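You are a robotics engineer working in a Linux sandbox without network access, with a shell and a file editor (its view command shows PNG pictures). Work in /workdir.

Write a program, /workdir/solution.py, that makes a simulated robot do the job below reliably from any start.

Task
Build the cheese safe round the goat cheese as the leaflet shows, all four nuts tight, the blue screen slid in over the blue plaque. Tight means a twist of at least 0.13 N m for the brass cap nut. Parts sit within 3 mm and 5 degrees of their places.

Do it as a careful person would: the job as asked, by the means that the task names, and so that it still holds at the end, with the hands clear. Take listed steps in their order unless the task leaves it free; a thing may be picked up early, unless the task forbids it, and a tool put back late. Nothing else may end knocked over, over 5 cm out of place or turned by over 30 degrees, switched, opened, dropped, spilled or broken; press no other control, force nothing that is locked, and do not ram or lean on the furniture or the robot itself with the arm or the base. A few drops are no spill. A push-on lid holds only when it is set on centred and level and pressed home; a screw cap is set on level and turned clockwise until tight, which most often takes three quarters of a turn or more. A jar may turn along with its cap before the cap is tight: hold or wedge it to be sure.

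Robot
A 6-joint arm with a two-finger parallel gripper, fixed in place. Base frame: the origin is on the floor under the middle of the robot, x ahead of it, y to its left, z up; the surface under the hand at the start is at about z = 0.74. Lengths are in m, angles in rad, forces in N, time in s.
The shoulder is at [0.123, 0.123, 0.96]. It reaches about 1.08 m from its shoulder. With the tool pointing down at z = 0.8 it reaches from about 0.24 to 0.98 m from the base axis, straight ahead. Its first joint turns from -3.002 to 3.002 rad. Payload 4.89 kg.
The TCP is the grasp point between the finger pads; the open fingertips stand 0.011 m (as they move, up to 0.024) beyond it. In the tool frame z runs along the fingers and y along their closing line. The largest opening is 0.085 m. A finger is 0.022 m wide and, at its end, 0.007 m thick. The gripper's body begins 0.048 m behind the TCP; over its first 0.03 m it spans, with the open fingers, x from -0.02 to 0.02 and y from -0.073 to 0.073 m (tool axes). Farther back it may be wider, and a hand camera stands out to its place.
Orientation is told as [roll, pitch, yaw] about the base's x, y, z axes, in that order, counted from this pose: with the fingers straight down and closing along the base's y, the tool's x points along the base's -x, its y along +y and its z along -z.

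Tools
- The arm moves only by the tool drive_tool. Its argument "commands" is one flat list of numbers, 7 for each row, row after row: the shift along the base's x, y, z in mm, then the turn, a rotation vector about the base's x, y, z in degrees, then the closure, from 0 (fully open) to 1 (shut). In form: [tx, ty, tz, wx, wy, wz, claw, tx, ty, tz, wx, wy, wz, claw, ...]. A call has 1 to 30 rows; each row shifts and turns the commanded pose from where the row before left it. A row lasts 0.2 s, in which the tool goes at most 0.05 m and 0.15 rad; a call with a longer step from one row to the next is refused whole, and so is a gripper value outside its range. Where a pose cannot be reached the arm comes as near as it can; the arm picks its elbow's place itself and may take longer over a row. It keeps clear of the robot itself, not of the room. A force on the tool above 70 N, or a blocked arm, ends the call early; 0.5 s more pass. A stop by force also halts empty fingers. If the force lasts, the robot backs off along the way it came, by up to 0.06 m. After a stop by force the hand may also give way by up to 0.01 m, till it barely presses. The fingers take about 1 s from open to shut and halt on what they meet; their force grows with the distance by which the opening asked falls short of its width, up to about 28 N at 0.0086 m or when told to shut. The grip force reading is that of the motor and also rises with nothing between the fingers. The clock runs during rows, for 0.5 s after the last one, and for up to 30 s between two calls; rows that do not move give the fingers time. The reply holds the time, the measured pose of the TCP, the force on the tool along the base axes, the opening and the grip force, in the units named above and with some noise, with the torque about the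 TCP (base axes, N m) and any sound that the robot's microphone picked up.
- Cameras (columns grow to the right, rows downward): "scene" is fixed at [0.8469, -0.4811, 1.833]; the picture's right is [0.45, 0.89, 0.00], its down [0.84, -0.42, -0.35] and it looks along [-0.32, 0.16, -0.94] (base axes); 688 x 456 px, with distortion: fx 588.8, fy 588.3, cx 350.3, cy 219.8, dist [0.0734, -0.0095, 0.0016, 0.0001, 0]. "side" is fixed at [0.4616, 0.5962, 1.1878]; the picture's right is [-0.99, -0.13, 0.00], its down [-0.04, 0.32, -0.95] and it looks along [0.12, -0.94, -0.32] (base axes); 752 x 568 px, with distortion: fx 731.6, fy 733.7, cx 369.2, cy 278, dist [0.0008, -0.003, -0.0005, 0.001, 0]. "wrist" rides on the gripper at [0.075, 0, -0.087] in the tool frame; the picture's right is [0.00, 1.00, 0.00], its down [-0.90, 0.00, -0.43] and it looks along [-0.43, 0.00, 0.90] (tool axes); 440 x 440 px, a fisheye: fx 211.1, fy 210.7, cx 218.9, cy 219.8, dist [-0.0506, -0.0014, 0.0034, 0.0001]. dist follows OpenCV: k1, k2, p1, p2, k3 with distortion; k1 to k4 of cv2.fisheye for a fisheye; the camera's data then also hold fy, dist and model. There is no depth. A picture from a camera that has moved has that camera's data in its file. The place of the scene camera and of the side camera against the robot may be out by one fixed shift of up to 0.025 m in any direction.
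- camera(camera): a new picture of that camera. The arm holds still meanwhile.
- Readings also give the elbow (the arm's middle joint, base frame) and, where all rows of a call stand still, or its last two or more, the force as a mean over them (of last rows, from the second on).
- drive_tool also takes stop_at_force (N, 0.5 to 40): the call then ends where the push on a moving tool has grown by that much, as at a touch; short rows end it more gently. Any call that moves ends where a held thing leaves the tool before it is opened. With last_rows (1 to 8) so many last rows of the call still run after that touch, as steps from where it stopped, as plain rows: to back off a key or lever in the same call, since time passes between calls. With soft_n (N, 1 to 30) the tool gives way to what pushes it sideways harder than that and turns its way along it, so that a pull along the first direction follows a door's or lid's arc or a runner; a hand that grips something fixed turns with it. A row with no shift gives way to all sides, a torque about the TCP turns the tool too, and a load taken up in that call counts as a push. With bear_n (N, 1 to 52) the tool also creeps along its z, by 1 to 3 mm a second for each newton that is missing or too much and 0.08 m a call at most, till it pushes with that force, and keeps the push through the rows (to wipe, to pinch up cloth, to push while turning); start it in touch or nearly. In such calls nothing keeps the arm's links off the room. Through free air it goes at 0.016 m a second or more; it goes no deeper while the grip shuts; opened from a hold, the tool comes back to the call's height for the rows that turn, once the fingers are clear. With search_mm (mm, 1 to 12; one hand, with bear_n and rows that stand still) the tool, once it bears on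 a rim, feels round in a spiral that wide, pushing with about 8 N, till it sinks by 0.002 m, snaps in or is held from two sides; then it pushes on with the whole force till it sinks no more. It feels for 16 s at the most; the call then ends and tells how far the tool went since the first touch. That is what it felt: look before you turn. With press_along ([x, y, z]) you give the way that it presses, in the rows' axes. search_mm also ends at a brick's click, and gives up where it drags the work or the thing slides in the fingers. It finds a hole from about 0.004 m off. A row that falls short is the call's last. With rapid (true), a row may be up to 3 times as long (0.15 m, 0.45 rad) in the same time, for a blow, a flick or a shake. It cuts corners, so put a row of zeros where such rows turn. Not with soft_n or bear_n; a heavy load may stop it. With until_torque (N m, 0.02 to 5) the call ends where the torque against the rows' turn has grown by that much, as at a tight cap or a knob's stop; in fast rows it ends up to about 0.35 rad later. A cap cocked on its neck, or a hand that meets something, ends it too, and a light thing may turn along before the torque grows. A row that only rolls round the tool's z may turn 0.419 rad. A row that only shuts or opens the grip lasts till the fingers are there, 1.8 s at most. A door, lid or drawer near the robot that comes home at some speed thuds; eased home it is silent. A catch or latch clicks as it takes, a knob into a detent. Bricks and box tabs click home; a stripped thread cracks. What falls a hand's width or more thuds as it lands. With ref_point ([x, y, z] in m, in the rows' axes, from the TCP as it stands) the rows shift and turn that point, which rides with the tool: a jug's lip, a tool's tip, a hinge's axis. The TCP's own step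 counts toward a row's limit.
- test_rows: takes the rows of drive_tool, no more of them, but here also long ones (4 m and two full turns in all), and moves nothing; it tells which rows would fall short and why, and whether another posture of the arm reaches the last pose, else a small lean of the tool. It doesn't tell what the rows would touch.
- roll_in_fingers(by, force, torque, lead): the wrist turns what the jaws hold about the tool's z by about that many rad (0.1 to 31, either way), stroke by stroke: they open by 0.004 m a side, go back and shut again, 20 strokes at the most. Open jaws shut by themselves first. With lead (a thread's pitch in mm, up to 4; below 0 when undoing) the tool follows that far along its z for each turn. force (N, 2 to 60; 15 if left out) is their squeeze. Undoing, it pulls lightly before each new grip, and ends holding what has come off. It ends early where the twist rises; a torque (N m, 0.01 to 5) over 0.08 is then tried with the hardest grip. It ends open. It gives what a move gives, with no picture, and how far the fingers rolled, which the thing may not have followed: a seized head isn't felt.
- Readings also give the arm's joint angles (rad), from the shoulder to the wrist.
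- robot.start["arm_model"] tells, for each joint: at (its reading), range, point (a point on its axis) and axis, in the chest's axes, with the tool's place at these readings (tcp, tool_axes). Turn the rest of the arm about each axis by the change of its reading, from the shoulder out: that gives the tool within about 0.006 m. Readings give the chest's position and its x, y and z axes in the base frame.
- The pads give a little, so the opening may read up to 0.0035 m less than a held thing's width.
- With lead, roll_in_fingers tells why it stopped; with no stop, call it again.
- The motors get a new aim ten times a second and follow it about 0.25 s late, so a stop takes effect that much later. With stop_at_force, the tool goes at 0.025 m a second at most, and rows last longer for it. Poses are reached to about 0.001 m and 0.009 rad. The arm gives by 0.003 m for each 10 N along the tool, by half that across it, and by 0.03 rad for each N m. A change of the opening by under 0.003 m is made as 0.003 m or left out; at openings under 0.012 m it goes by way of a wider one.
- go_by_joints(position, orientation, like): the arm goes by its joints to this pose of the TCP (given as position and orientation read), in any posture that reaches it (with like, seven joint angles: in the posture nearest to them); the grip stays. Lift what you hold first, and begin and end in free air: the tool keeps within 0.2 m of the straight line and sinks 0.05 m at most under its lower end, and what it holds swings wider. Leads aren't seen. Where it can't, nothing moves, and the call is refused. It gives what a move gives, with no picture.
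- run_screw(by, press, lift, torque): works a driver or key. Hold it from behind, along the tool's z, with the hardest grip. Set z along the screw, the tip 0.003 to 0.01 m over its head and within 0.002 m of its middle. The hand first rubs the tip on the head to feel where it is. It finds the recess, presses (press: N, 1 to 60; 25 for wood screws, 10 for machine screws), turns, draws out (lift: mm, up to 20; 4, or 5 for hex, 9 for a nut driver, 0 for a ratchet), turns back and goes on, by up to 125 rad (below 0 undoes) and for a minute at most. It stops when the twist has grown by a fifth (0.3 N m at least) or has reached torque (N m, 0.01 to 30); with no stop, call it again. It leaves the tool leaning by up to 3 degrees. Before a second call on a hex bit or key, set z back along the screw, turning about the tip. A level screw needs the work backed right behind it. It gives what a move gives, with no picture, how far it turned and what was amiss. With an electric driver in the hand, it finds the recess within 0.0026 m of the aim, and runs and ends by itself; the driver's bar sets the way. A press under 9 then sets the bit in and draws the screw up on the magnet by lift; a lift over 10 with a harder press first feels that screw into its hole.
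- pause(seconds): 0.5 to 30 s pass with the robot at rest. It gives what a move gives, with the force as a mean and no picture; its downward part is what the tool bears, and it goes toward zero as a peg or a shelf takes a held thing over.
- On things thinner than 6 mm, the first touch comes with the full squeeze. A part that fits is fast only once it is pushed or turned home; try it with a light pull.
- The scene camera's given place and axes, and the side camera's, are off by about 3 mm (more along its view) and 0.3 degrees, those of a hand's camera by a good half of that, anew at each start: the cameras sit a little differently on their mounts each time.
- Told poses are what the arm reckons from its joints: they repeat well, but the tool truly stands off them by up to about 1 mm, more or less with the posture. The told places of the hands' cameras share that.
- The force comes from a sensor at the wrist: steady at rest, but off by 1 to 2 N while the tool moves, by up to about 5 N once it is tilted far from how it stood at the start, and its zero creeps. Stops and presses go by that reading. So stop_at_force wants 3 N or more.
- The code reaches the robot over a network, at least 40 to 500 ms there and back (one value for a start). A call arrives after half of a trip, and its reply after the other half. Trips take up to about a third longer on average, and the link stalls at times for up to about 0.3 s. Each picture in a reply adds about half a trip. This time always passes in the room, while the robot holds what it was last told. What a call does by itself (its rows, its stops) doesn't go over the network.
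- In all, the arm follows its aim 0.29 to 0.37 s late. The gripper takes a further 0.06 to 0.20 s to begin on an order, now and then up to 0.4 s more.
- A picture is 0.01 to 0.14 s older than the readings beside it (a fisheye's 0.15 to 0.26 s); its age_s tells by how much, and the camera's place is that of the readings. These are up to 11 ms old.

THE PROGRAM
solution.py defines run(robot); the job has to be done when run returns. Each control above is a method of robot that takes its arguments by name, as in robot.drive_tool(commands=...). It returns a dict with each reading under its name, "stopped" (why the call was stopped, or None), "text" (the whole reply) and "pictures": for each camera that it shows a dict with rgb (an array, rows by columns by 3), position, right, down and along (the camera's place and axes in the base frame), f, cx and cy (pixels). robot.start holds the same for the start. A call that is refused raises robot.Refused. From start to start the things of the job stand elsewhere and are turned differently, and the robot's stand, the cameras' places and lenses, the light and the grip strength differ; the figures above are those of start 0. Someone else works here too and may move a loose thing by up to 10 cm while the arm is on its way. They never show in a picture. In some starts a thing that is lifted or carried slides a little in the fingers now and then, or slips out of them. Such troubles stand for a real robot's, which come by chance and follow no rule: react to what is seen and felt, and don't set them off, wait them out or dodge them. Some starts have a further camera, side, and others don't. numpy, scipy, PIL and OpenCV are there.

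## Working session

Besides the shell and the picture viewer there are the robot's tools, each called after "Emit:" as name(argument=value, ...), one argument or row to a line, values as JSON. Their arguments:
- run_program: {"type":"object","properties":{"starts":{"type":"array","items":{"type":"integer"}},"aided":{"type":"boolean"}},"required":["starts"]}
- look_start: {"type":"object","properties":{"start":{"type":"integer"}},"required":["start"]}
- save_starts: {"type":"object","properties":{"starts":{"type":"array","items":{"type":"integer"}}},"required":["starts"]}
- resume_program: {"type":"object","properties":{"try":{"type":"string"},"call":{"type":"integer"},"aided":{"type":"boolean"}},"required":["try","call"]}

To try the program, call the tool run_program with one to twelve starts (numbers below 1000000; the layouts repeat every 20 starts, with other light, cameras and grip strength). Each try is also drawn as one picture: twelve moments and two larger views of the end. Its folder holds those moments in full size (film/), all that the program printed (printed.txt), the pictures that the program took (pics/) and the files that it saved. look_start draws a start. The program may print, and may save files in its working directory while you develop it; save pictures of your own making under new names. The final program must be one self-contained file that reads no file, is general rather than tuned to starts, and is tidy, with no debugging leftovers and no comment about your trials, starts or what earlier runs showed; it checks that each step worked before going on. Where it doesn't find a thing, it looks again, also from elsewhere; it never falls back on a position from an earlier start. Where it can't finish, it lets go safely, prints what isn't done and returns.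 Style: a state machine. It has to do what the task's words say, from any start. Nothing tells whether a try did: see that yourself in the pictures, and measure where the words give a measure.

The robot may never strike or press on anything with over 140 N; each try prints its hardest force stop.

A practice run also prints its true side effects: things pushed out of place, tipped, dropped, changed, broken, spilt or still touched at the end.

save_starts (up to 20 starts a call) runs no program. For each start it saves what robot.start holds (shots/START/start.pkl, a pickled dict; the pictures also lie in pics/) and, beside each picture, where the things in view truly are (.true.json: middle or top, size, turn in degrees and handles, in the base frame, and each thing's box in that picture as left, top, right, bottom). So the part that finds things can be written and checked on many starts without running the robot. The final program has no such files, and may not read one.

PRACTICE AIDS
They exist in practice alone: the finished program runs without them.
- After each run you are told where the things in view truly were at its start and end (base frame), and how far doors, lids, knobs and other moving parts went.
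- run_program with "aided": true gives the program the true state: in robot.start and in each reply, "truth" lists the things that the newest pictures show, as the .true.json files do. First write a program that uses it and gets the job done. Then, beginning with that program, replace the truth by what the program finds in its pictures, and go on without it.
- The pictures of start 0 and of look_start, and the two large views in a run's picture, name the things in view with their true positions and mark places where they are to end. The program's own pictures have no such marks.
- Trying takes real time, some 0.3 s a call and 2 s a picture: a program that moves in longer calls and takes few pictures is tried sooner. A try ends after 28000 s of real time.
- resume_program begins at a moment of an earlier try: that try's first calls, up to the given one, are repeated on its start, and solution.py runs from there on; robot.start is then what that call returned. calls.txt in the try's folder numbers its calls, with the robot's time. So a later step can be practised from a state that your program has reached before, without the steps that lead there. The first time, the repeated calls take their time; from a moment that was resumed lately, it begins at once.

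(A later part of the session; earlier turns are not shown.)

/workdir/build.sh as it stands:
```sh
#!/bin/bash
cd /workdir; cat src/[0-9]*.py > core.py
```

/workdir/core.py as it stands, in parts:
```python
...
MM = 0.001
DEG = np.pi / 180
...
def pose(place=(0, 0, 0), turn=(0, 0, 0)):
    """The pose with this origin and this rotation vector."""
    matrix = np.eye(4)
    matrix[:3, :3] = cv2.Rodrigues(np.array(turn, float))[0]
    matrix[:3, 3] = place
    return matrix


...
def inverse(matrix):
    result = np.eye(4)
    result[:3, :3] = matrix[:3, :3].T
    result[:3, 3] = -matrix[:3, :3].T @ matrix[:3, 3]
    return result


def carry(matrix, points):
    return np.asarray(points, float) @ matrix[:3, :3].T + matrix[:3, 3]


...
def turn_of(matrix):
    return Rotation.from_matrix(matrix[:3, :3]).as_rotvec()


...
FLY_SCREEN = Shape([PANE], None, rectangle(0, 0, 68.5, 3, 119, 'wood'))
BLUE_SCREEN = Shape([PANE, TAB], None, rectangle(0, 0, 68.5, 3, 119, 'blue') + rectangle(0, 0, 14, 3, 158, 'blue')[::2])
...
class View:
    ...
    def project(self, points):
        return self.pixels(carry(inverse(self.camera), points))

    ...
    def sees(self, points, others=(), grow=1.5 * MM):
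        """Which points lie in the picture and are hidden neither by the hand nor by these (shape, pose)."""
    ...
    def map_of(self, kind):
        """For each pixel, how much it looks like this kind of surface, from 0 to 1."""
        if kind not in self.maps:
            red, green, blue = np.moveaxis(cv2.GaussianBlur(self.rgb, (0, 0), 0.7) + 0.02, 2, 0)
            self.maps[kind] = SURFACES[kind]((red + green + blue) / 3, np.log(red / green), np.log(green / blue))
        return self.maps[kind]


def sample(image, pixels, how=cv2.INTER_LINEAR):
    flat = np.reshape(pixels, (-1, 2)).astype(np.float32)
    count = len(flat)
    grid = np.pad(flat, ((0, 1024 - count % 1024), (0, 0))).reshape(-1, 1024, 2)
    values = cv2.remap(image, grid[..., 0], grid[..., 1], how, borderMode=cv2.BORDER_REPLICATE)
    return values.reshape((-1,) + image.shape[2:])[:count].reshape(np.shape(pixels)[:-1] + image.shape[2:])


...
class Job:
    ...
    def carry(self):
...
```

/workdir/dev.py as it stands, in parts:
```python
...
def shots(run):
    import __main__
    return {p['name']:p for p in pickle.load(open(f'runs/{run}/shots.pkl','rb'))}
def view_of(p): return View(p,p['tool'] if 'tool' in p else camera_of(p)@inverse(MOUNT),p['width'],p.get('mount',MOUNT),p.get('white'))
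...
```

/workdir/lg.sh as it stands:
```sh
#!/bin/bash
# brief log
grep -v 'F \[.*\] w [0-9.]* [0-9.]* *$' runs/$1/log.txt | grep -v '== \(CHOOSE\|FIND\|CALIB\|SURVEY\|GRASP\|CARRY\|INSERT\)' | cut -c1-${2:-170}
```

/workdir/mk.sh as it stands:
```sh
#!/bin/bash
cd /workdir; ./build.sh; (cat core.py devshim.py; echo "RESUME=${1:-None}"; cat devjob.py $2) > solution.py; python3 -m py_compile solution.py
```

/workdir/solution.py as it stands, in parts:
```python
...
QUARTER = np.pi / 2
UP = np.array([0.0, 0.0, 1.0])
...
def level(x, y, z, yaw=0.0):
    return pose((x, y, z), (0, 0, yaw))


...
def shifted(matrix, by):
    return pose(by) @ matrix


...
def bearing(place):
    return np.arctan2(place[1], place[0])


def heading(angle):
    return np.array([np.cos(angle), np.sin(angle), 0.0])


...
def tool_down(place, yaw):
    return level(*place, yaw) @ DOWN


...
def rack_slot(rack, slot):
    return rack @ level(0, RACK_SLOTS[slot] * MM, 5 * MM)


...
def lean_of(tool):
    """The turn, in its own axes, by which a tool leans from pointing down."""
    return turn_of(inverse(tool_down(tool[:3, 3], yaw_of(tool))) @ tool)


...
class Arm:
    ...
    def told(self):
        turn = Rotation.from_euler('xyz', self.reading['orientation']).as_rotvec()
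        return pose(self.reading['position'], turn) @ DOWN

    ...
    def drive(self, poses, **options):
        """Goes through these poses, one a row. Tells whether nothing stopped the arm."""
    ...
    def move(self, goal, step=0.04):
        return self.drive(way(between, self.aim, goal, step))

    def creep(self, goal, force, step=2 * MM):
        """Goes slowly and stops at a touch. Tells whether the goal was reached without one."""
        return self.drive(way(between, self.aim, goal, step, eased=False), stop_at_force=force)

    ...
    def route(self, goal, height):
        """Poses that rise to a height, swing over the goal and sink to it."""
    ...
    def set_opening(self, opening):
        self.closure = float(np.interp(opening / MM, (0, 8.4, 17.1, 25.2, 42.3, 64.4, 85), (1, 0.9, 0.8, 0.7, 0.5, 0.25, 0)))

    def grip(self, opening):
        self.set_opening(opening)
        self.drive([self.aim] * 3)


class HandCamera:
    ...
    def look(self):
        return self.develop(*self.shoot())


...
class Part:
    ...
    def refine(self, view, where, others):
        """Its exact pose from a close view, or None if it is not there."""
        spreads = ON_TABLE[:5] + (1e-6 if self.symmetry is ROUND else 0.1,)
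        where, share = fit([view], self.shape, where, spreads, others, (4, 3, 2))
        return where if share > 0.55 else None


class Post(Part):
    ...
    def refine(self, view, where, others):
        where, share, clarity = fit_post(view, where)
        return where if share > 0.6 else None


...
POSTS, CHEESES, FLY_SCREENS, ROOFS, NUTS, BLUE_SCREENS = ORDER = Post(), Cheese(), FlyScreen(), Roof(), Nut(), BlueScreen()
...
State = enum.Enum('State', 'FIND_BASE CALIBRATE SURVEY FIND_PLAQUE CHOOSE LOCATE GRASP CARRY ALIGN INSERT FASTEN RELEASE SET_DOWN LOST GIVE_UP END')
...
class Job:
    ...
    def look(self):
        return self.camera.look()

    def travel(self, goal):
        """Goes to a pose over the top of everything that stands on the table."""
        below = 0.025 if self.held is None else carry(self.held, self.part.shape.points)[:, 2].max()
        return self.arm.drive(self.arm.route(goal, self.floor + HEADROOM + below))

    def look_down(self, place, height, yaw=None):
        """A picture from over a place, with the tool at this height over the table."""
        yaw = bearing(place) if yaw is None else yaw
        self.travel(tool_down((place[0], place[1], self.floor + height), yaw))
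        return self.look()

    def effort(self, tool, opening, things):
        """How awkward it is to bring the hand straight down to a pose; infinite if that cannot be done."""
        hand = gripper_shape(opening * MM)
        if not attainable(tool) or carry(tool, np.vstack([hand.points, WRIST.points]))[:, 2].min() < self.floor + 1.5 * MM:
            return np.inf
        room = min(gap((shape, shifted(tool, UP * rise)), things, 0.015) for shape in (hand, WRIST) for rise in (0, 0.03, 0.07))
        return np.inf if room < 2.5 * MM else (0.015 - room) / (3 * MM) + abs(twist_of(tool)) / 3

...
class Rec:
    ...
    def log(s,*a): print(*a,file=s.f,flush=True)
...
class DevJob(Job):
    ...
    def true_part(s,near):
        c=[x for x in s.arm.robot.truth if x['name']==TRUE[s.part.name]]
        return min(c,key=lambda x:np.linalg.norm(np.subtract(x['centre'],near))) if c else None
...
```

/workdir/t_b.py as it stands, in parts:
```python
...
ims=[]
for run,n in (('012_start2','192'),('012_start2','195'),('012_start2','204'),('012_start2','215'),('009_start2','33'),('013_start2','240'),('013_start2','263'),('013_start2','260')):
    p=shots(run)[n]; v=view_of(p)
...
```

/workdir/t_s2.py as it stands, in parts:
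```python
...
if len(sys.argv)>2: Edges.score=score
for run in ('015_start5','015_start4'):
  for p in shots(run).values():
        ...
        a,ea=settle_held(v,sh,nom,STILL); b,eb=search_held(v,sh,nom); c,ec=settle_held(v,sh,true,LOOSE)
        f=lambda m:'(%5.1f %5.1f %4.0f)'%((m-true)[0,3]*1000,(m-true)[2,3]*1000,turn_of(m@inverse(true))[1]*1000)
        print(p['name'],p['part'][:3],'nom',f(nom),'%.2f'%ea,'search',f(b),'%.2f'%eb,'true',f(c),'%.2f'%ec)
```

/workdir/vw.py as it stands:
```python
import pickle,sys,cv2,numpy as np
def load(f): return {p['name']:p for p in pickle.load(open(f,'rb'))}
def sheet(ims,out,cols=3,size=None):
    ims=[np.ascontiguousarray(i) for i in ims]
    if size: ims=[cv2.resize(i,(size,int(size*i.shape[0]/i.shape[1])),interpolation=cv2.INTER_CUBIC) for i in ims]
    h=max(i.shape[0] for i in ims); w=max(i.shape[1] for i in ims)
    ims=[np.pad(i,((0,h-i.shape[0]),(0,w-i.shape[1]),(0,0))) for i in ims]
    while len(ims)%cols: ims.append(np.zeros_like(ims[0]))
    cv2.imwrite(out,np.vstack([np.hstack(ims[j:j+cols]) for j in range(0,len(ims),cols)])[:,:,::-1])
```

Emit:
resume_program(
  try="013_start2",
  call=264,
)

```text
start 2: the program ran to its end; ended at 674 s after 64 calls; force stops 0; side effects: cs nut2 is still touched; picture: runs/017_start2/film.png
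truly, at the start (base frame, m): cheese safe base middle [0.448, -0.315, 0.817], turned -38.0 degrees; grooved post middle [0.647, -0.507, 0.802], turned 162.0 degrees; grooved post middle [0.619, -0.213, 0.802], turned 159.0 degrees; grooved post middle [0.671, -0.444, 0.802], turned 56.0 degrees; grooved post middle [0.516, -0.159, 0.802], turned 50.0 degrees; fly screen middle [0.696, -0.154, 0.805], turned -31.0 degrees; fly screen middle [0.716, -0.121, 0.805], turned -31.0 degrees; fly screen middle [0.735, -0.088, 0.805], turned -31.0 degrees; blue sliding screen middle [0.755, -0.056, 0.824], turned -31.0 degrees; slotted roof board middle [0.258, -0.547, 0.758], turned -120.0 degrees; dry goat cheese middle [0.134, -0.705, 0.756], turned 38.0 degrees; brass cap nut middle [0.397, -0.733, 0.751], turned -51.0 degrees; brass cap nut middle [0.5, -0.529, 0.751], turned -57.0 degrees; brass cap nut middle [0.083, -0.634, 0.751], turned -117.0 degrees; brass cap nut middle [0.512, -0.64, 0.751], turned 55.0 degrees
truly, at the end (base frame, m): cheese safe base middle [0.446, -0.315, 0.817], turned -40.0 degrees; grooved post middle [0.436, -0.202, 0.816], turned -130.0 degrees; grooved post middle [0.559, -0.304, 0.816], turned 139.0 degrees; grooved post middle [0.333, -0.325, 0.816], turned -38.0 degrees; grooved post middle [0.456, -0.427, 0.816], turned 52.0 degrees; fly screen middle [0.497, -0.253, 0.818], turned -40.0 degrees; fly screen middle [0.384, -0.263, 0.818], turned -130.0 degrees; fly screen middle [0.507, -0.366, 0.818], turned -130.0 degrees; blue sliding screen middle [0.755, -0.056, 0.824], turned -31.0 degrees; slotted roof board middle [0.446, -0.315, 0.896], turned -39.0 degrees; dry goat cheese middle [0.446, -0.315, 0.774], turned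 75.0 degrees; brass cap nut middle [0.397, -0.733, 0.751], turned -51.0 degrees; brass cap nut middle [0.5, -0.529, 0.751], turned -57.0 degrees; brass cap nut middle [0.334, -0.325, 0.908], turned -66.0 degrees; brass cap nut middle [0.512, -0.64, 0.751], turned 55.0 degrees
```

```bash
cd /workdir && grep 'OFF\|since' runs/017_start2/log.txt | cut -c1-250
```

```text
OFF 0 0 [ 0.29 -0.14  5.99] [0.1, -0.9, 0.5] 0
OFF 1 0 [ 1.15 -0.38  5.39] [-1.4, 0.9, 0.6] 0
OFF 2 0 [2.21 0.3  5.49] [-1.5, 0.5, 1.0] 0
OFF 3 0 [ 2.92 -0.28  7.09] [-0.1, 0.0, 0.4] 0
OFF 5 0 [ 4.87 -0.97  5.89] [-0.2, -0.4, 0.6] 0
OFF -1 0 [-0.54  0.19  7.79] [0.5, 0.0, 0.4] 0
OFF -2 0 [-1.97 -0.4   7.69] [-0.3, -0.5, 0.7] 0
OFF -3 0 [-2.71 -0.17  7.59] [-0.1, 0.0, 0.7] 0
OFF 0 1 [-0.52  1.17  7.69] [0.1, -0.7, 0.8] 0
OFF 0 2 [-0.53  2.68  7.69] [0.2, -0.3, 0.9] 0
OFF 0 3 [-0.31  2.72  7.69] [-0.1, -0.3, 0.4] 0
OFF 0 -1 [ 0.18 -1.15  7.59] [0.1, -0.2, 0.8] 0
OFF 0 -2 [-0.05 -1.84  7.79] [0.2, -0.2, 0.8] 0
OFF 0 -3 [-0.77 -3.42  7.79] [-0.1, -0.7, 0.8] 0
OFF -16 0 [-16.46  -0.09   1.19] [-0.8, -0.2, 0.8] 0
OFF 3 2 [3.09 2.53 7.89] [0.1, -0.1, 0.6] 0
  #324 drive 1 7 3 [0, 0, -1] z 918.0 F [-0.25, 0.65, 6.98] w 18.1 43.8 the tool went since the first touch: [0.0013, 0.0, -0.0033]
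OFF feel [3.61 3.12 4.59] 655.2
  #325 drive 1 7 1.5 [0, 0, -1] z 917.6 F [-0.7, -0.72, 7.06] w 18.1 43.9 the tool went since the first touch: [-0.0003, 0.0035, -0.0005]
OFF feel [1.78 5.87 4.19] 672.1
```

```bash
cd /workdir && cat > t_s3.py <<'E'
from dev import *
import sys
def fit_edge_on(view, shape, kind, held, debug=False):
    eye = carry(inverse(view.tool), view.eye) * (1, 0, 1)
    angles = np.arange(-64, 25, 0.25) * DEG
    rays = np.stack([np.sin(angles), 0 * angles, np.cos(angles)], axis=1)
    beside = [carry(view.tool, eye + 0.2 * rays + (0, y, 0)) for y in (-0.009, 0, 0.009)]
    shown = view.sees(beside[0], grow=0) & view.sees(beside[2], grow=0)
    rays, (left, middle, right) = rays[shown], (view.project(points[shown]) for points in beside)
    across = np.linspace(-1, 1, 161)
    profile = sample(view.rgb, middle[:, None] + across[:, None] * (right - left)[:, None] / 2, cv2.INTER_CUBIC)
    slope = np.linalg.norm(profile[:, 12:] - profile[:, :-12], axis=2)
    slope = ndimage.gaussian_filter(slope, (1, 2))
    sides = slope[:, 58::-1], slope[:, 90:]
    spans = (sum(side.argmax(axis=1) for side in sides) + 32) / 80 * 0.045
    weights = np.clip(np.minimum(*(side.max(axis=1) for side in sides)) / 0.15, 0, 1)
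    foreign = 1 - sample(view.map_of(kind), middle)
    foreign *= np.clip(sample(view.map_of('light'), middle) / 0.1 - 0.7, 0, 1)

    def scores(trials):
        moved = np.array([inverse(pose((x, 0, z)) @ pose((0,0,0.02),(0, turn, 0)) @ pose((0,0,-0.02)) @ held) for x, z, turn in trials])
        origins = (moved[:, :3, :3] @ eye + moved[:, :3, 3])[:, None, ::2]
        slopes = np.einsum('tij,rj->tri', moved[:, ::2, :3], rays) + 1e-9
        depth = np.full(slopes.shape[:2], np.inf)
        for solid in shape.solids:
            cuts = [(corner[::2] - origins) / slopes for corner in (solid.points.min(axis=0), solid.points.max(axis=0))]
            enter, leave = np.minimum(*cuts).max(axis=2), np.maximum(*cuts).min(axis=2)
            depth = np.minimum(depth, np.where(enter < leave, enter, np.inf))
        fits = weights / (1 + ((6 * MM / depth - spans) / float(sys.argv[1])) ** 2)
        return np.sum(np.isfinite(depth) * (fits - foreign - 0.15), axis=1)
    random = np.random.default_rng(0)
    trials = random.uniform((-12 * MM, -4 * MM, -0.35), (12 * MM, 26 * MM, 0.35), (4000, 3))
    for shrink in (1, 0.5, 0.25):
        best = trials[np.argsort(-scores(trials))[:40]]
        trials = np.vstack([best, np.repeat(best, 20, axis=0) + random.normal(size=(800, 3)) * (1.5 * MM, 2 * MM, 0.02) * shrink])
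    sc=scores(trials); x,z,turn=trials[np.argmax(sc)]
    near=random.normal(size=(100,3))*(0.4*MM,0.8*MM,0.003)
    return pose((x, 0, z)) @ pose((0,0,0.02),(0, turn, 0)) @ pose((0,0,-0.02)) @ held, sc.max(), scores(near).max()
data=[]
for run in ('015_start5','015_start4','015_start3'):
  for p in shots(run).values():
    if 'label' in p and p['held'] is not None: data.append((p,*p['label']))
for run in ('011_start1','012_start2','013_start2'):
  for p in shots(run).values():
    if p['held'] is not None and 'screen' in p['part'] and p['tag'][:3] in('CAR','ALI'): data.append((p,p['gripped'],p['gripped']))
for p,true,nom in data:
        v=view_of(p); fly=p['part']=='fly screen'
        t=time.time(); b,eb,ea=fit_edge_on(v,FLY_SCREEN if fly else BLUE_SCREEN,'wood' if fly else 'blue',nom)
        f=lambda m:'(%5.1f %5.1f %4.0f)'%((m-true)[0,3]*1000,(m-true)[2,3]*1000,turn_of(m@inverse(true))[1]*1000)
        print(p['name'],p['part'][:3],'nom',f(nom),'%.0f'%ea,'search',f(b),'%.0f'%eb)
print(time.time()-t)
E
python3 t_s3.py 0.002
```

```text
35 fly nom (  0.1  -0.2    0) 53 search ( -1.0  -2.8    2) 59
38 fly nom (  0.1  -0.2    0) 15 search ( -5.0  -1.4  -35) 16
44 fly nom (  0.1  -0.2    0) 53 search (  0.3  -0.9    1) 53
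56 fly nom ( -2.5  -3.1  -16) 67 search ( -2.5  -3.6  -23) 68
58 fly nom ( -2.5  -3.1  -16) 20 search ( -5.2  -6.4  -48) 22
64 fly nom ( -2.5  -3.1  -16) 56 search ( -0.8  -2.5    1) 58
76 fly nom (  4.6  -7.4   73) 5 search (  0.5  -0.8   14) 60
79 fly nom (  4.6  -7.4   73) 6 search (-41.0 -14.5 -263) 26
86 fly nom (  4.6  -7.4   73) 10 search (  0.6  -2.3   13) 65
98 fly nom ( 18.7 -11.2  122) -21 search (  2.4  -2.9   28) 34
101 fly nom ( 18.7 -11.2  122) -12 search (  0.2  -8.4   -2) 29
109 fly nom ( 18.7 -11.2  122) -24 search (  2.4  -2.7   45) 32
121 fly nom ( 17.5 -14.9  207) -11 search ( -0.3  -2.4    4) 59
123 fly nom ( 17.5 -14.9  207) -8 search ( 17.2   1.7  166) 26
129 fly nom ( 17.5 -14.9  207) -11 search ( 10.0   2.4  109) 51
141 blu nom ( -0.6   0.2   -1) 17 search (  1.0 -10.8  -28) 42
143 blu nom ( -0.6   0.2   -1) 26 search (  3.7  18.3   57) 52
150 blu nom ( -0.6   0.2   -1) 26 search ( -6.6 -14.5 -124) 30
162 blu nom ( -4.7  -3.0  -23) 19 search ( -1.5 -12.3  -11) 51
164 blu nom ( -4.7  -3.0  -23) 20 search (  5.6  15.7   77) 56
171 blu nom ( -4.7  -3.0  -23) 23 search (  1.5 -10.6   47) 53
183 blu nom (  6.9  -7.2   71) 30 search (-13.1 -17.2 -110) 43
185 blu nom (  6.9  -7.2   71) -4 search ( -6.8  12.0   -6) 64
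191 blu nom (  6.9  -7.2   71) 22 search ( -1.9  -0.5    3) 37
203 blu nom ( 23.7 -11.2  122) 7 search (  1.6 -16.0    5) 39
205 blu nom ( 23.7 -11.2  122) -30 search (-22.8  -6.3 -158) 60
211 blu nom ( 23.7 -11.2  122) -5 search ( -2.2  -6.6  -33) 51
223 blu nom ( 37.1 -11.8  207) -15 search (-13.8 -10.7 -143) 34
225 blu nom ( 37.1 -11.8  207) -39 search (-14.3   7.8  -41) 41
231 blu nom ( 37.1 -11.8  207) -39 search (-14.0   7.0  -89) 48
35 fly nom (  0.4   0.2    1) 51 search (  1.4  -1.4   20) 54
37 fly nom (  0.4   0.2    1) 11 search (  5.1  15.9   84) 30
48 fly nom (  0.4   0.2    1) 49 search (  3.5  -0.1   37) 53
29 fly nom (  0.4   0.0    2) 23 search (  5.2  -3.5   36) 61
31 fly nom (  0.4   0.0    2) 36 search (  8.6   6.8   85) 49
37 fly nom (  0.4   0.0    2) 44 search (  8.6   4.9   74) 51
236 fly nom (  0.0   0.0    0) 8 search (  4.1  14.5  169) 51
238 fly nom (  0.0   0.0    0) -1 search (  4.4  19.8  155) 53
240 fly nom (  0.0   0.0    0) 0 search (  7.0  22.1  195) 49
168 fly nom (  0.0   0.0    0) 41 search (  2.0  -1.7   20) 43
170 fly nom (  0.0   0.0    0) 35 search ( -0.6   1.5    2) 36
173 fly nom (  0.0   0.0    0) 39 search ( -1.8   2.7  -12) 43
190 fly nom (  0.0   0.0    0) 43 search (  1.7   2.1    1) 49
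192 fly nom (  0.0   0.0    0) 33 search ( -0.8   0.1    2) 33
195 fly nom (  0.0   0.0    0) 20 search ( -1.2   9.5   -7) 24
213 fly nom (  0.0   0.0    0) 25 search (  1.7   7.0   -8) 29
215 fly nom (  0.0   0.0    0) 8 search (  9.5  17.0  165) 24
218 fly nom (  0.0   0.0    0) 6 search (-16.8 -15.1 -164) 18
368 blu nom (  0.0   0.0    0) -1 search ( 11.8  -8.2  160) 35
370 blu nom (  0.0   0.0    0) 3 search (-19.6 -12.2  -81) 27
373 blu nom (  0.0   0.0    0) 34 search ( -9.4  -3.4  -76) 36
0.6405899524688721
```

```bash
cd /workdir && grep -m1 'CHOOSE' runs/015_start5/log.txt; cat > x2.py <<'E'
class X(DevJob):
    def choose(s):
        arm=s.arm; R=arm.robot
        def tr(tag):
            s.look(); x=s.true_part(arm.told[:3,3]-UP*0.05); R.log(tag,'lean',lean_of(arm.told)/DEG,arm.told[:3,3]*1000,arm.reading['ft_torque'],x['centre'],x['tilt'],x['foot_top_z'])
        s.part=part=FLY_SCREENS
        for slot,(dx,dz,dp),spot,opts in ((0,(-12,17,-12),(0.55,-0.1),dict(bear_n=4,soft_n=1)),(1,(-44,10,-28),(0.50,-0.1),dict(bear_n=4,soft_n=1))):
            s.where=rack_slot(s.rack,slot); place=s.where[:3,3]
            s.where=part.refine(s.look_down(place+0.03*heading(bearing(place)),0.225),s.where,[])
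            hold=tool_down((dx*MM,0,(119-dz)*MM),0)@pose((0,0,0.018),(0,dp*DEG,0))@pose((0,0,-0.018))
            where=min((s.where@level(0,0,0,t) for t in part.symmetry),key=lambda w:s.effort(w@hold,19,[(BLUE_SCREEN,rack_slot(s.rack,3))]))
            arm.set_opening(19*MM); arm.drive(arm.route(shifted(where@hold,UP*0.044),0)+[shifted(where@hold,UP*0.044)]*2)
            where=part.refine(s.look(),where,[]); arm.creep(where@hold,6,5*MM); arm.grip(0)
            s.held=inverse(hold)
            arm.move(shifted(arm.aim,UP*0.06),0.012)
            goal=tool_down((*spot,s.floor+0.19),QUARTER)
            s.travel(goal); tr('hover')
            arm.creep(shifted(goal,UP*-0.08),3,2*MM); tr('touch')
            for k in range(3):
                arm.drive([arm.aim]*20,**opts); arm.aim=arm.told; tr('soft')
            arm.grip(14*MM); tr('open'); s.held=None; arm.grip(40*MM)
            arm.move(shifted(arm.aim,UP*0.06)); tr('up')
        return State.END
DevJob=X
E
./mk.sh "('015_start5',$(grep -m1 'CHOOSE' runs/015_start5/log.txt | cut -d' ' -f4))" x2.py; tail -c 3000 solution.py | grep RESUME | head -1
```

```text
== CHOOSE: call 26 t 58
    if RESUME:
```

```bash
cd /workdir && sed -i 's/(0.55,-0.1)/(0.80,0.10)/; s/(0.50,-0.1)/(0.82,0.02)/; s/s.floor+0.19),QUARTER)/s.floor+0.19),0)/' x2.py && ./mk.sh "('015_start5',26)" x2.py
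```

```text
(no output)
```

Emit:
resume_program(
  try="015_start5",
  call=26,
  aided=true,
)

```text
start 5: the program ran to its end; ended at 163 s after 45 calls; force stops 0; side effects: none; picture: runs/018_start5/film.png
truly, at the start (base frame, m): cheese safe base middle [0.507, -0.387, 0.817], turned 131.0 degrees; grooved post middle [0.631, -0.29, 0.802], turned 116.0 degrees; grooved post middle [0.669, -0.499, 0.802], turned -132.0 degrees; grooved post middle [0.883, -0.216, 0.802], turned 47.0 degrees; grooved post middle [0.708, -0.296, 0.802], turned 80.0 degrees; fly screen middle [0.698, -0.16, 0.805], turned -21.0 degrees; fly screen middle [0.711, -0.124, 0.805], turned -21.0 degrees; fly screen middle [0.725, -0.089, 0.805], turned -21.0 degrees; blue sliding screen middle [0.738, -0.053, 0.824], turned -21.0 degrees; slotted roof board middle [0.351, -0.585, 0.758], turned -134.0 degrees; dry goat cheese middle [0.122, -0.713, 0.756], turned 175.0 degrees; brass cap nut middle [0.344, -0.301, 0.751], turned -90.0 degrees; brass cap nut middle [0.556, -0.605, 0.751], turned 113.0 degrees; brass cap nut middle [0.212, -0.524, 0.751], turned -26.0 degrees; brass cap nut middle [0.463, -0.667, 0.751], turned -50.0 degrees; screen holder middle [0.718, -0.106, 0.756], turned -111.0 degrees
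truly, at the end (base frame, m): cheese safe base middle [0.507, -0.387, 0.817], turned 131.0 degrees; grooved post middle [0.631, -0.29, 0.802], turned 116.0 degrees; grooved post middle [0.669, -0.499, 0.802], turned -132.0 degrees; grooved post middle [0.883, -0.216, 0.802], turned 47.0 degrees; grooved post middle [0.708, -0.296, 0.802], turned 80.0 degrees; fly screen middle [0.818, 0.1, 0.8], turned 0.0 degrees; fly screen middle [0.824, -0.002, 0.743], turned -21.0 degrees; fly screen middle [0.725, -0.089, 0.805], turned -21.0 degrees; blue sliding screen middle [0.738, -0.053, 0.824], turned -21.0 degrees; slotted roof board middle [0.351, -0.585, 0.758], turned -134.0 degrees; dry goat cheese middle [0.122, -0.713, 0.756], turned 175.0 degrees; brass cap nut middle [0.344, -0.301, 0.751], turned -90.0 degrees; brass cap nut middle [0.556, -0.605, 0.751], turned 113.0 degrees; brass cap nut middle [0.212, -0.524, 0.751], turned -26.0 degrees; brass cap nut middle [0.463, -0.667, 0.751], turned -50.0 degrees; screen holder middle [0.718, -0.106, 0.756], turned -111.0 degrees
```

```bash
cd /workdir && ./lg.sh 018_start5 250; grep ' 20 4 1' runs/018_start5/log.txt | cut -c1-200
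```

```text
hover lean [ 0.11 -0.   -0.  ] [800.3  99.9 930. ] [0.07, -0.03, 0.02] [0.807, 0.1, 0.885] 12 [0.813, 0.958]
  #37 drive 11 3 z 856.4 F [0.1, -0.6, 0.7] w 6.0 19.5 stopped in row 9: touch
touch lean [ 0.11 -0.06 -0.  ] [800.   99.7 856.4] [0.08, -0.04, 0.0] [0.807, 0.1, 0.812] 12 [0.74, 0.885]
soft lean [ 0.11 -0.4  -0.  ] [799.5  99.7 856. ] [0.07, -0.08, 0.01] [0.807, 0.1, 0.812] 11 [0.74, 0.884]
soft lean [ 0.11 -0.52 -0.  ] [799.6  99.8 855.7] [0.08, -0.1, 0.02] [0.807, 0.1, 0.812] 11 [0.74, 0.884]
soft lean [ 0.11 -0.52 -0.  ] [799.6  99.8 855.6] [0.08, -0.13, 0.01] [0.807, 0.1, 0.812] 11 [0.74, 0.884]
open lean [ 0.11 -0.63 -0.  ] [799.1  99.7 854.1] [0.04, -0.01, 0.01] [0.818, 0.1, 0.8] 0 [0.74, 0.859]
up lean [ 0.11 -0.63 -0.  ] [799.1 100.  914.3] [0.05, -0.01, 0.0] [0.818, 0.1, 0.8] 0 [0.74, 0.859]
hover lean [-0.17  0.11 -0.  ] [820.3  19.9 930.2] [0.01, 0.01, 0.01] [0.845, 0.02, 0.864] 28 [0.779, 0.949]
  #59 drive 30 3 z 890.8 F [0.4, -0.5, 0.6] w 6.0 19.3 stopped in row 22: touch
touch lean [-0.17 -0.    0.  ] [819.9  19.9 890.8] [0.07, 0.02, 0.01] [0.845, 0.02, 0.824] 28 [0.739, 0.909]
soft lean [-0.23 -0.11  0.  ] [819.6  20.  890.6] [0.06, -0.02, 0.01] [0.845, 0.02, 0.824] 28 [0.739, 0.909]
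soft lean [-0.23 -0.11  0.  ] [819.7  20.  890.6] [0.09, -0.04, 0.01] [0.845, 0.02, 0.824] 28 [0.739, 0.909]
soft lean [-0.23 -0.11  0.  ] [819.9  20.  890.6] [0.07, -0.03, 0.01] [0.845, 0.02, 0.824] 28 [0.739, 0.909]
open lean [0.29 0.11 0.  ] [820.   19.9 889.2] [0.05, 0.05, 0.0] [0.818, 0.1, 0.8] 0 [0.74, 0.859]
up lean [0.29 0.11 0.  ] [820.   20.2 949.4] [0.04, 0.0, -0.01] [0.818, 0.1, 0.8] 0 [0.74, 0.859]
  #39 drive 20 4 1 z 856.0 F [-0.93, -0.52, 3.43] w 6.0 19.8 
  #41 drive 20 4 1 z 855.7 F [-0.85, -0.65, 3.53] w 6.0 19.6 
  #43 drive 20 4 1 z 855.6 F [-0.6, -0.7, 3.33] w 6.0 19.5 
  #61 drive 20 4 1 z 890.6 F [-0.54, -0.52, 3.63] w 6.0 19.5 
  #63 drive 20 4 1 z 890.6 F [-0.39, -0.6, 3.85] w 6.0 19.6 
  #65 drive 20 4 1 z 890.6 F [-0.27, -0.53, 3.64] w 6.0 19.7 
```

```bash
cd /workdir && wc -l src/* && cat src/10_geometry.py src/20_parts.py
```

```text
  176 src/10_geometry.py
   67 src/20_parts.py
  332 src/30_vision.py
  221 src/40_detect.py
  187 src/50_arm.py
  113 src/60_kinds.py
  317 src/70_job.py
 1413 total
import enum
import functools
import itertools

import cv2
import numpy as np
from scipy import ndimage
from scipy.spatial import ConvexHull
from scipy.spatial.transform import Rotation

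MM = 0.001
DEG = np.pi / 180
QUARTER = np.pi / 2
UP = np.array([0.0, 0.0, 1.0])


# ---------------------------------------------------------------- rigid poses (4 x 4)

def pose(place=(0, 0, 0), turn=(0, 0, 0)):
    """The pose with this origin and this rotation vector."""
    matrix = np.eye(4)
    matrix[:3, :3] = cv2.Rodrigues(np.array(turn, float))[0]
    matrix[:3, 3] = place
    return matrix


def level(x, y, z, yaw=0.0):
    return pose((x, y, z), (0, 0, yaw))


def inverse(matrix):
    result = np.eye(4)
    result[:3, :3] = matrix[:3, :3].T
    result[:3, 3] = -matrix[:3, :3].T @ matrix[:3, 3]
    return result


def carry(matrix, points):
    return np.asarray(points, float) @ matrix[:3, :3].T + matrix[:3, 3]


def shifted(matrix, by):
    return pose(by) @ matrix


def turn_of(matrix):
    return Rotation.from_matrix(matrix[:3, :3]).as_rotvec()


def yaw_of(matrix):
    """The heading of a pose's y axis less a quarter turn; holds for the tool pointing down too."""
    return np.arctan2(-matrix[0, 1], matrix[1, 1])


def tilt_of(matrix):
    return np.arccos(np.clip(matrix[2, 2], -1, 1))


def wrap(angle, period=2 * np.pi):
    return (angle + period / 2) % period - period / 2


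def bearing(place):
    return np.arctan2(place[1], place[0])


def heading(angle):
    return np.array([np.cos(angle), np.sin(angle), 0.0])


def unit(vectors):
    return vectors / (np.linalg.norm(vectors, axis=-1, keepdims=True) + 1e-12)


def apart(a, b):
    """The distance of two poses in plan view."""
    return np.linalg.norm(a[:2, 3] - b[:2, 3])


DOWN = pose(turn=(0, np.pi, 0))


def tool_down(place, yaw):
    return level(*place, yaw) @ DOWN


# ---------------------------------------------------------------- shapes

class Solid:
    """A convex body: its bounding planes and its edges."""

    def __init__(self, points):
        self.points = np.asarray(points, float)
        hull = ConvexHull(self.points)
        self.planes, face = np.unique(np.round(hull.equations, 7) + 0.0, axis=0, return_inverse=True)
        face = face.ravel()
        ends, sides = [], []
        for i, j in itertools.product(range(len(face)), range(3)):
            other = hull.neighbors[i, j]
            if other > i and face[i] != face[other]:
                ends.append(self.points[np.delete(hull.simplices[i], j)])
                sides.append((face[i], face[other]))
        self.ends, self.sides = np.array(ends), np.array(sides)

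    def outline(self, eye):
        """The edges that bound the body as seen from the eye."""
        front = self.planes[:, :3] @ eye + self.planes[:, 3] > 0
        return self.ends[front[self.sides[:, 0]] != front[self.sides[:, 1]]]

    def hides(self, eye, points, grow=0.0):
        """Which of the lines from the eye to these points pass through the body."""
        start = self.planes[:, :3] @ eye + self.planes[:, 3] - grow
        slope = (points - eye) @ self.planes[:, :3].T
        cut = -start / np.where(np.abs(slope) < 1e-12, 1e-12, slope)
        enter = np.where(slope < 0, cut, 0).max(axis=1)
        leave = np.where(slope >= 0, cut, 1).min(axis=1)
        return enter < np.minimum(leave, 1)

    def distance(self, points):
        """A lower bound of the points' distances from the body, negative inside."""
        return (points @ self.planes[:, :3].T + self.planes[:, 3]).max(axis=1)


def box(xs, ys, zs):
    """A box between these limits, in mm."""
    return Solid(np.array(list(itertools.product(xs, ys, zs))) * MM)


def turned(*rings, corners=16):
    """A body of revolution from (radius, height) pairs, in mm."""
    angles = np.arange(corners) * 2 * np.pi / corners
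    return Solid(np.array([(r * np.cos(a), r * np.sin(a), z) for r, z in rings for a in angles]) * MM)


def polygon(corners, z, contrast):
    """Edges round a level patch whose corners run anticlockwise, in mm."""
    points = np.array([(x, y, z) for x, y in corners]) * MM
    return [(a, b, contrast) for a, b in zip(points, np.roll(points, -1, axis=0))]


def rectangle(x, y, half_x, half_y, z, contrast):
    signs = ((-1, -1), (1, -1), (1, 1), (-1, 1))
    return polygon([(x + i * half_x, y + j * half_y) for i, j in signs], z, contrast)


def circle(x, y, radius, z, contrast):
    angles = np.arange(12) * np.pi / 6
    return polygon(zip(x + 1.03 * radius * np.cos(angles), y + 1.03 * radius * np.sin(angles)), z, contrast)


class Shape:
    """Convex bodies, the contrast of their outline, and further edges on their top faces."""

    def __init__(self, solids, contrast=None, marks=()):
        self.solids, self.contrast, self.marks = solids, contrast, list(marks)
        self.points = np.vstack([solid.points for solid in solids])
        self.middle = (self.points.min(axis=0) + self.points.max(axis=0)) / 2
        self.radius = np.linalg.norm(self.points - self.middle, axis=1).max()

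    def wire(self):
        """Points along all edges."""
        return np.vstack([np.linspace(a, b, int(np.linalg.norm(b - a) / (7 * MM)) + 2) for solid in self.solids for a, b in solid.ends])


def gap(thing, others, enough=0.03):
    """The least distance from a (shape, pose) to any of the others, as far as it is under enough."""
    least = enough
    for other in others:
        if np.linalg.norm(carry(thing[1], thing[0].middle) - carry(other[1], other[0].middle)) < thing[0].radius + other[0].radius + least:
            for (shape, where), (against, there) in ((thing, other), (other, thing)):
                points = carry(inverse(there) @ where, shape.wire)
                points = points[np.linalg.norm(points - against.middle, axis=1) < against.radius + enough]
                if len(points):
                    least = min(least, *(solid.distance(points).min() for solid in against.solids))
    return least

# ---------------------------------------------------------------- the kit (mm, each part from the middle of its underside)

TABLE = 0.74
PITCH = 80
CORNERS = ((-1, -1), (1, -1), (1, 1), (-1, 1))
RACK_SLOTS = (-57, -19, 19, 57)

BOARD = box((-104, 104), (-104, 104), (0, 18))
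RODS = [box((i * PITCH - 2.5, i * PITCH + 2.5), (j * PITCH - 2.5, j * PITCH + 2.5), (18, 154)) for i, j in CORNERS]
BASE = Shape([BOARD], 'wood', rectangle(0, 0, 50.1, 50.1, 19, 'straw'))
BASE_WITH_RODS = Shape([BOARD] + RODS)

POST_TOP = ((-15, -15), (15, -15), (15, -4), (10.5, -4), (10.5, 4), (15, 4),
            (15, 15), (4, 15), (4, 10.5), (-4, 10.5), (-4, 15), (-15, 15))
POST_BODY = [box((-15, 15), (-15, 15), (0, 124))]
POST_BLANK = Shape(POST_BODY, 'wood', circle(0, 0, 3.4, 124, 'dark') + rectangle(0, 0, 15, 15, 124, 'any'))
POST = Shape(POST_BODY, 'wood', circle(0, 0, 3.4, 124, 'dark') * 2 + polygon(POST_TOP, 124, 'any'))

PANE = box((-68.5, 68.5), (-3, 3), (0, 119))
TAB = box((-24, 24), (-3, 3), (119, 158))
FLY_SCREEN = Shape([PANE], None, rectangle(0, 0, 68.5, 3, 119, 'wood'))
BLUE_SCREEN = Shape([PANE, TAB], None, rectangle(0, 0, 68.5, 3, 119, 'blue') + rectangle(0, 0, 14, 3, 158, 'blue')[::2])
RACK = Shape([box((-80, 80), (-75, 75), (0, 32))], 'dark')

HANDLE = Solid([(i * x * MM, j * 9 * MM, z * MM) for i, j in CORNERS for x, z in ((38, 8), (33, 31), (28, 35))])
ROOF_SLOT = rectangle(0, -PITCH, 69.5, 4, 8, 'dark')
ROOF = Shape([box((-102, 102), (-102, 102), (0, 8)), HANDLE], 'wood', ROOF_SLOT)

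NUT = Shape([turned((9.2, 0), (9.2, 18), (5, 20.4), (1, 21))], 'brass')
CHEESE = Shape([turned((24, 0), (26.5, 4), (26.5, 29), (24, 32.5))], 'wood')
LEAFLET = Shape([Solid([(x * MM, y * MM, z * MM) for x in (-212, 212) for y, z in ((-96, 0), (97, 0), (92, 266))])])


# ---------------------------------------------------------------- the hand (tool frame)

MOUNT = pose((0.0751, 0, -0.0872)) @ pose(turn=(0, -0.445, 0)) @ pose(turn=(0, 0, QUARTER))
WIDEST = 0.085


def fingertip(opening):
    """How far the fingertips stand beyond the TCP at this opening."""
    return -0.033 + np.sqrt(0.057 ** 2 - (opening / 2 - 0.006) ** 2)


def gripper_shape(opening):
    return gripper_of(round(opening / MM))


@functools.cache
def gripper_of(millimetres):
    half, tip = millimetres / 2, fingertip(millimetres * MM) / MM

    def plate(side, half_x, outline):
        return Solid([(x * MM, side * y * MM, z * MM) for y, z in outline for x in (-half_x, half_x)])

    solids = [box((-20, 20), (-40, 40), (-100, -46))]
    for side in (-1, 1):
        solids += [
            plate(side, 11, [(half, tip), (half + 7, tip), (half + 13, tip - 7), (half + 13, tip - 42), (half, tip - 42)]),
            plate(side, 19.5, [(half + 1, tip - 38), (half + 13, tip - 38), (19, -70), (6, -70)]),
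            plate(side, 14, [(half + 13, tip - 42), (half + 28, tip - 43), (61 + half / 3.5, -62 - half / 3),
                             (61 + half / 3.5, -95), (30, -95)])]
    return Shape(solids)


WRIST = Shape([turned((39, -98), (45, -240), corners=10), box((-55, -30), (-17, 17), (-125, -80)), box((38, 97), (-14, 14), (-125, -81))])
```

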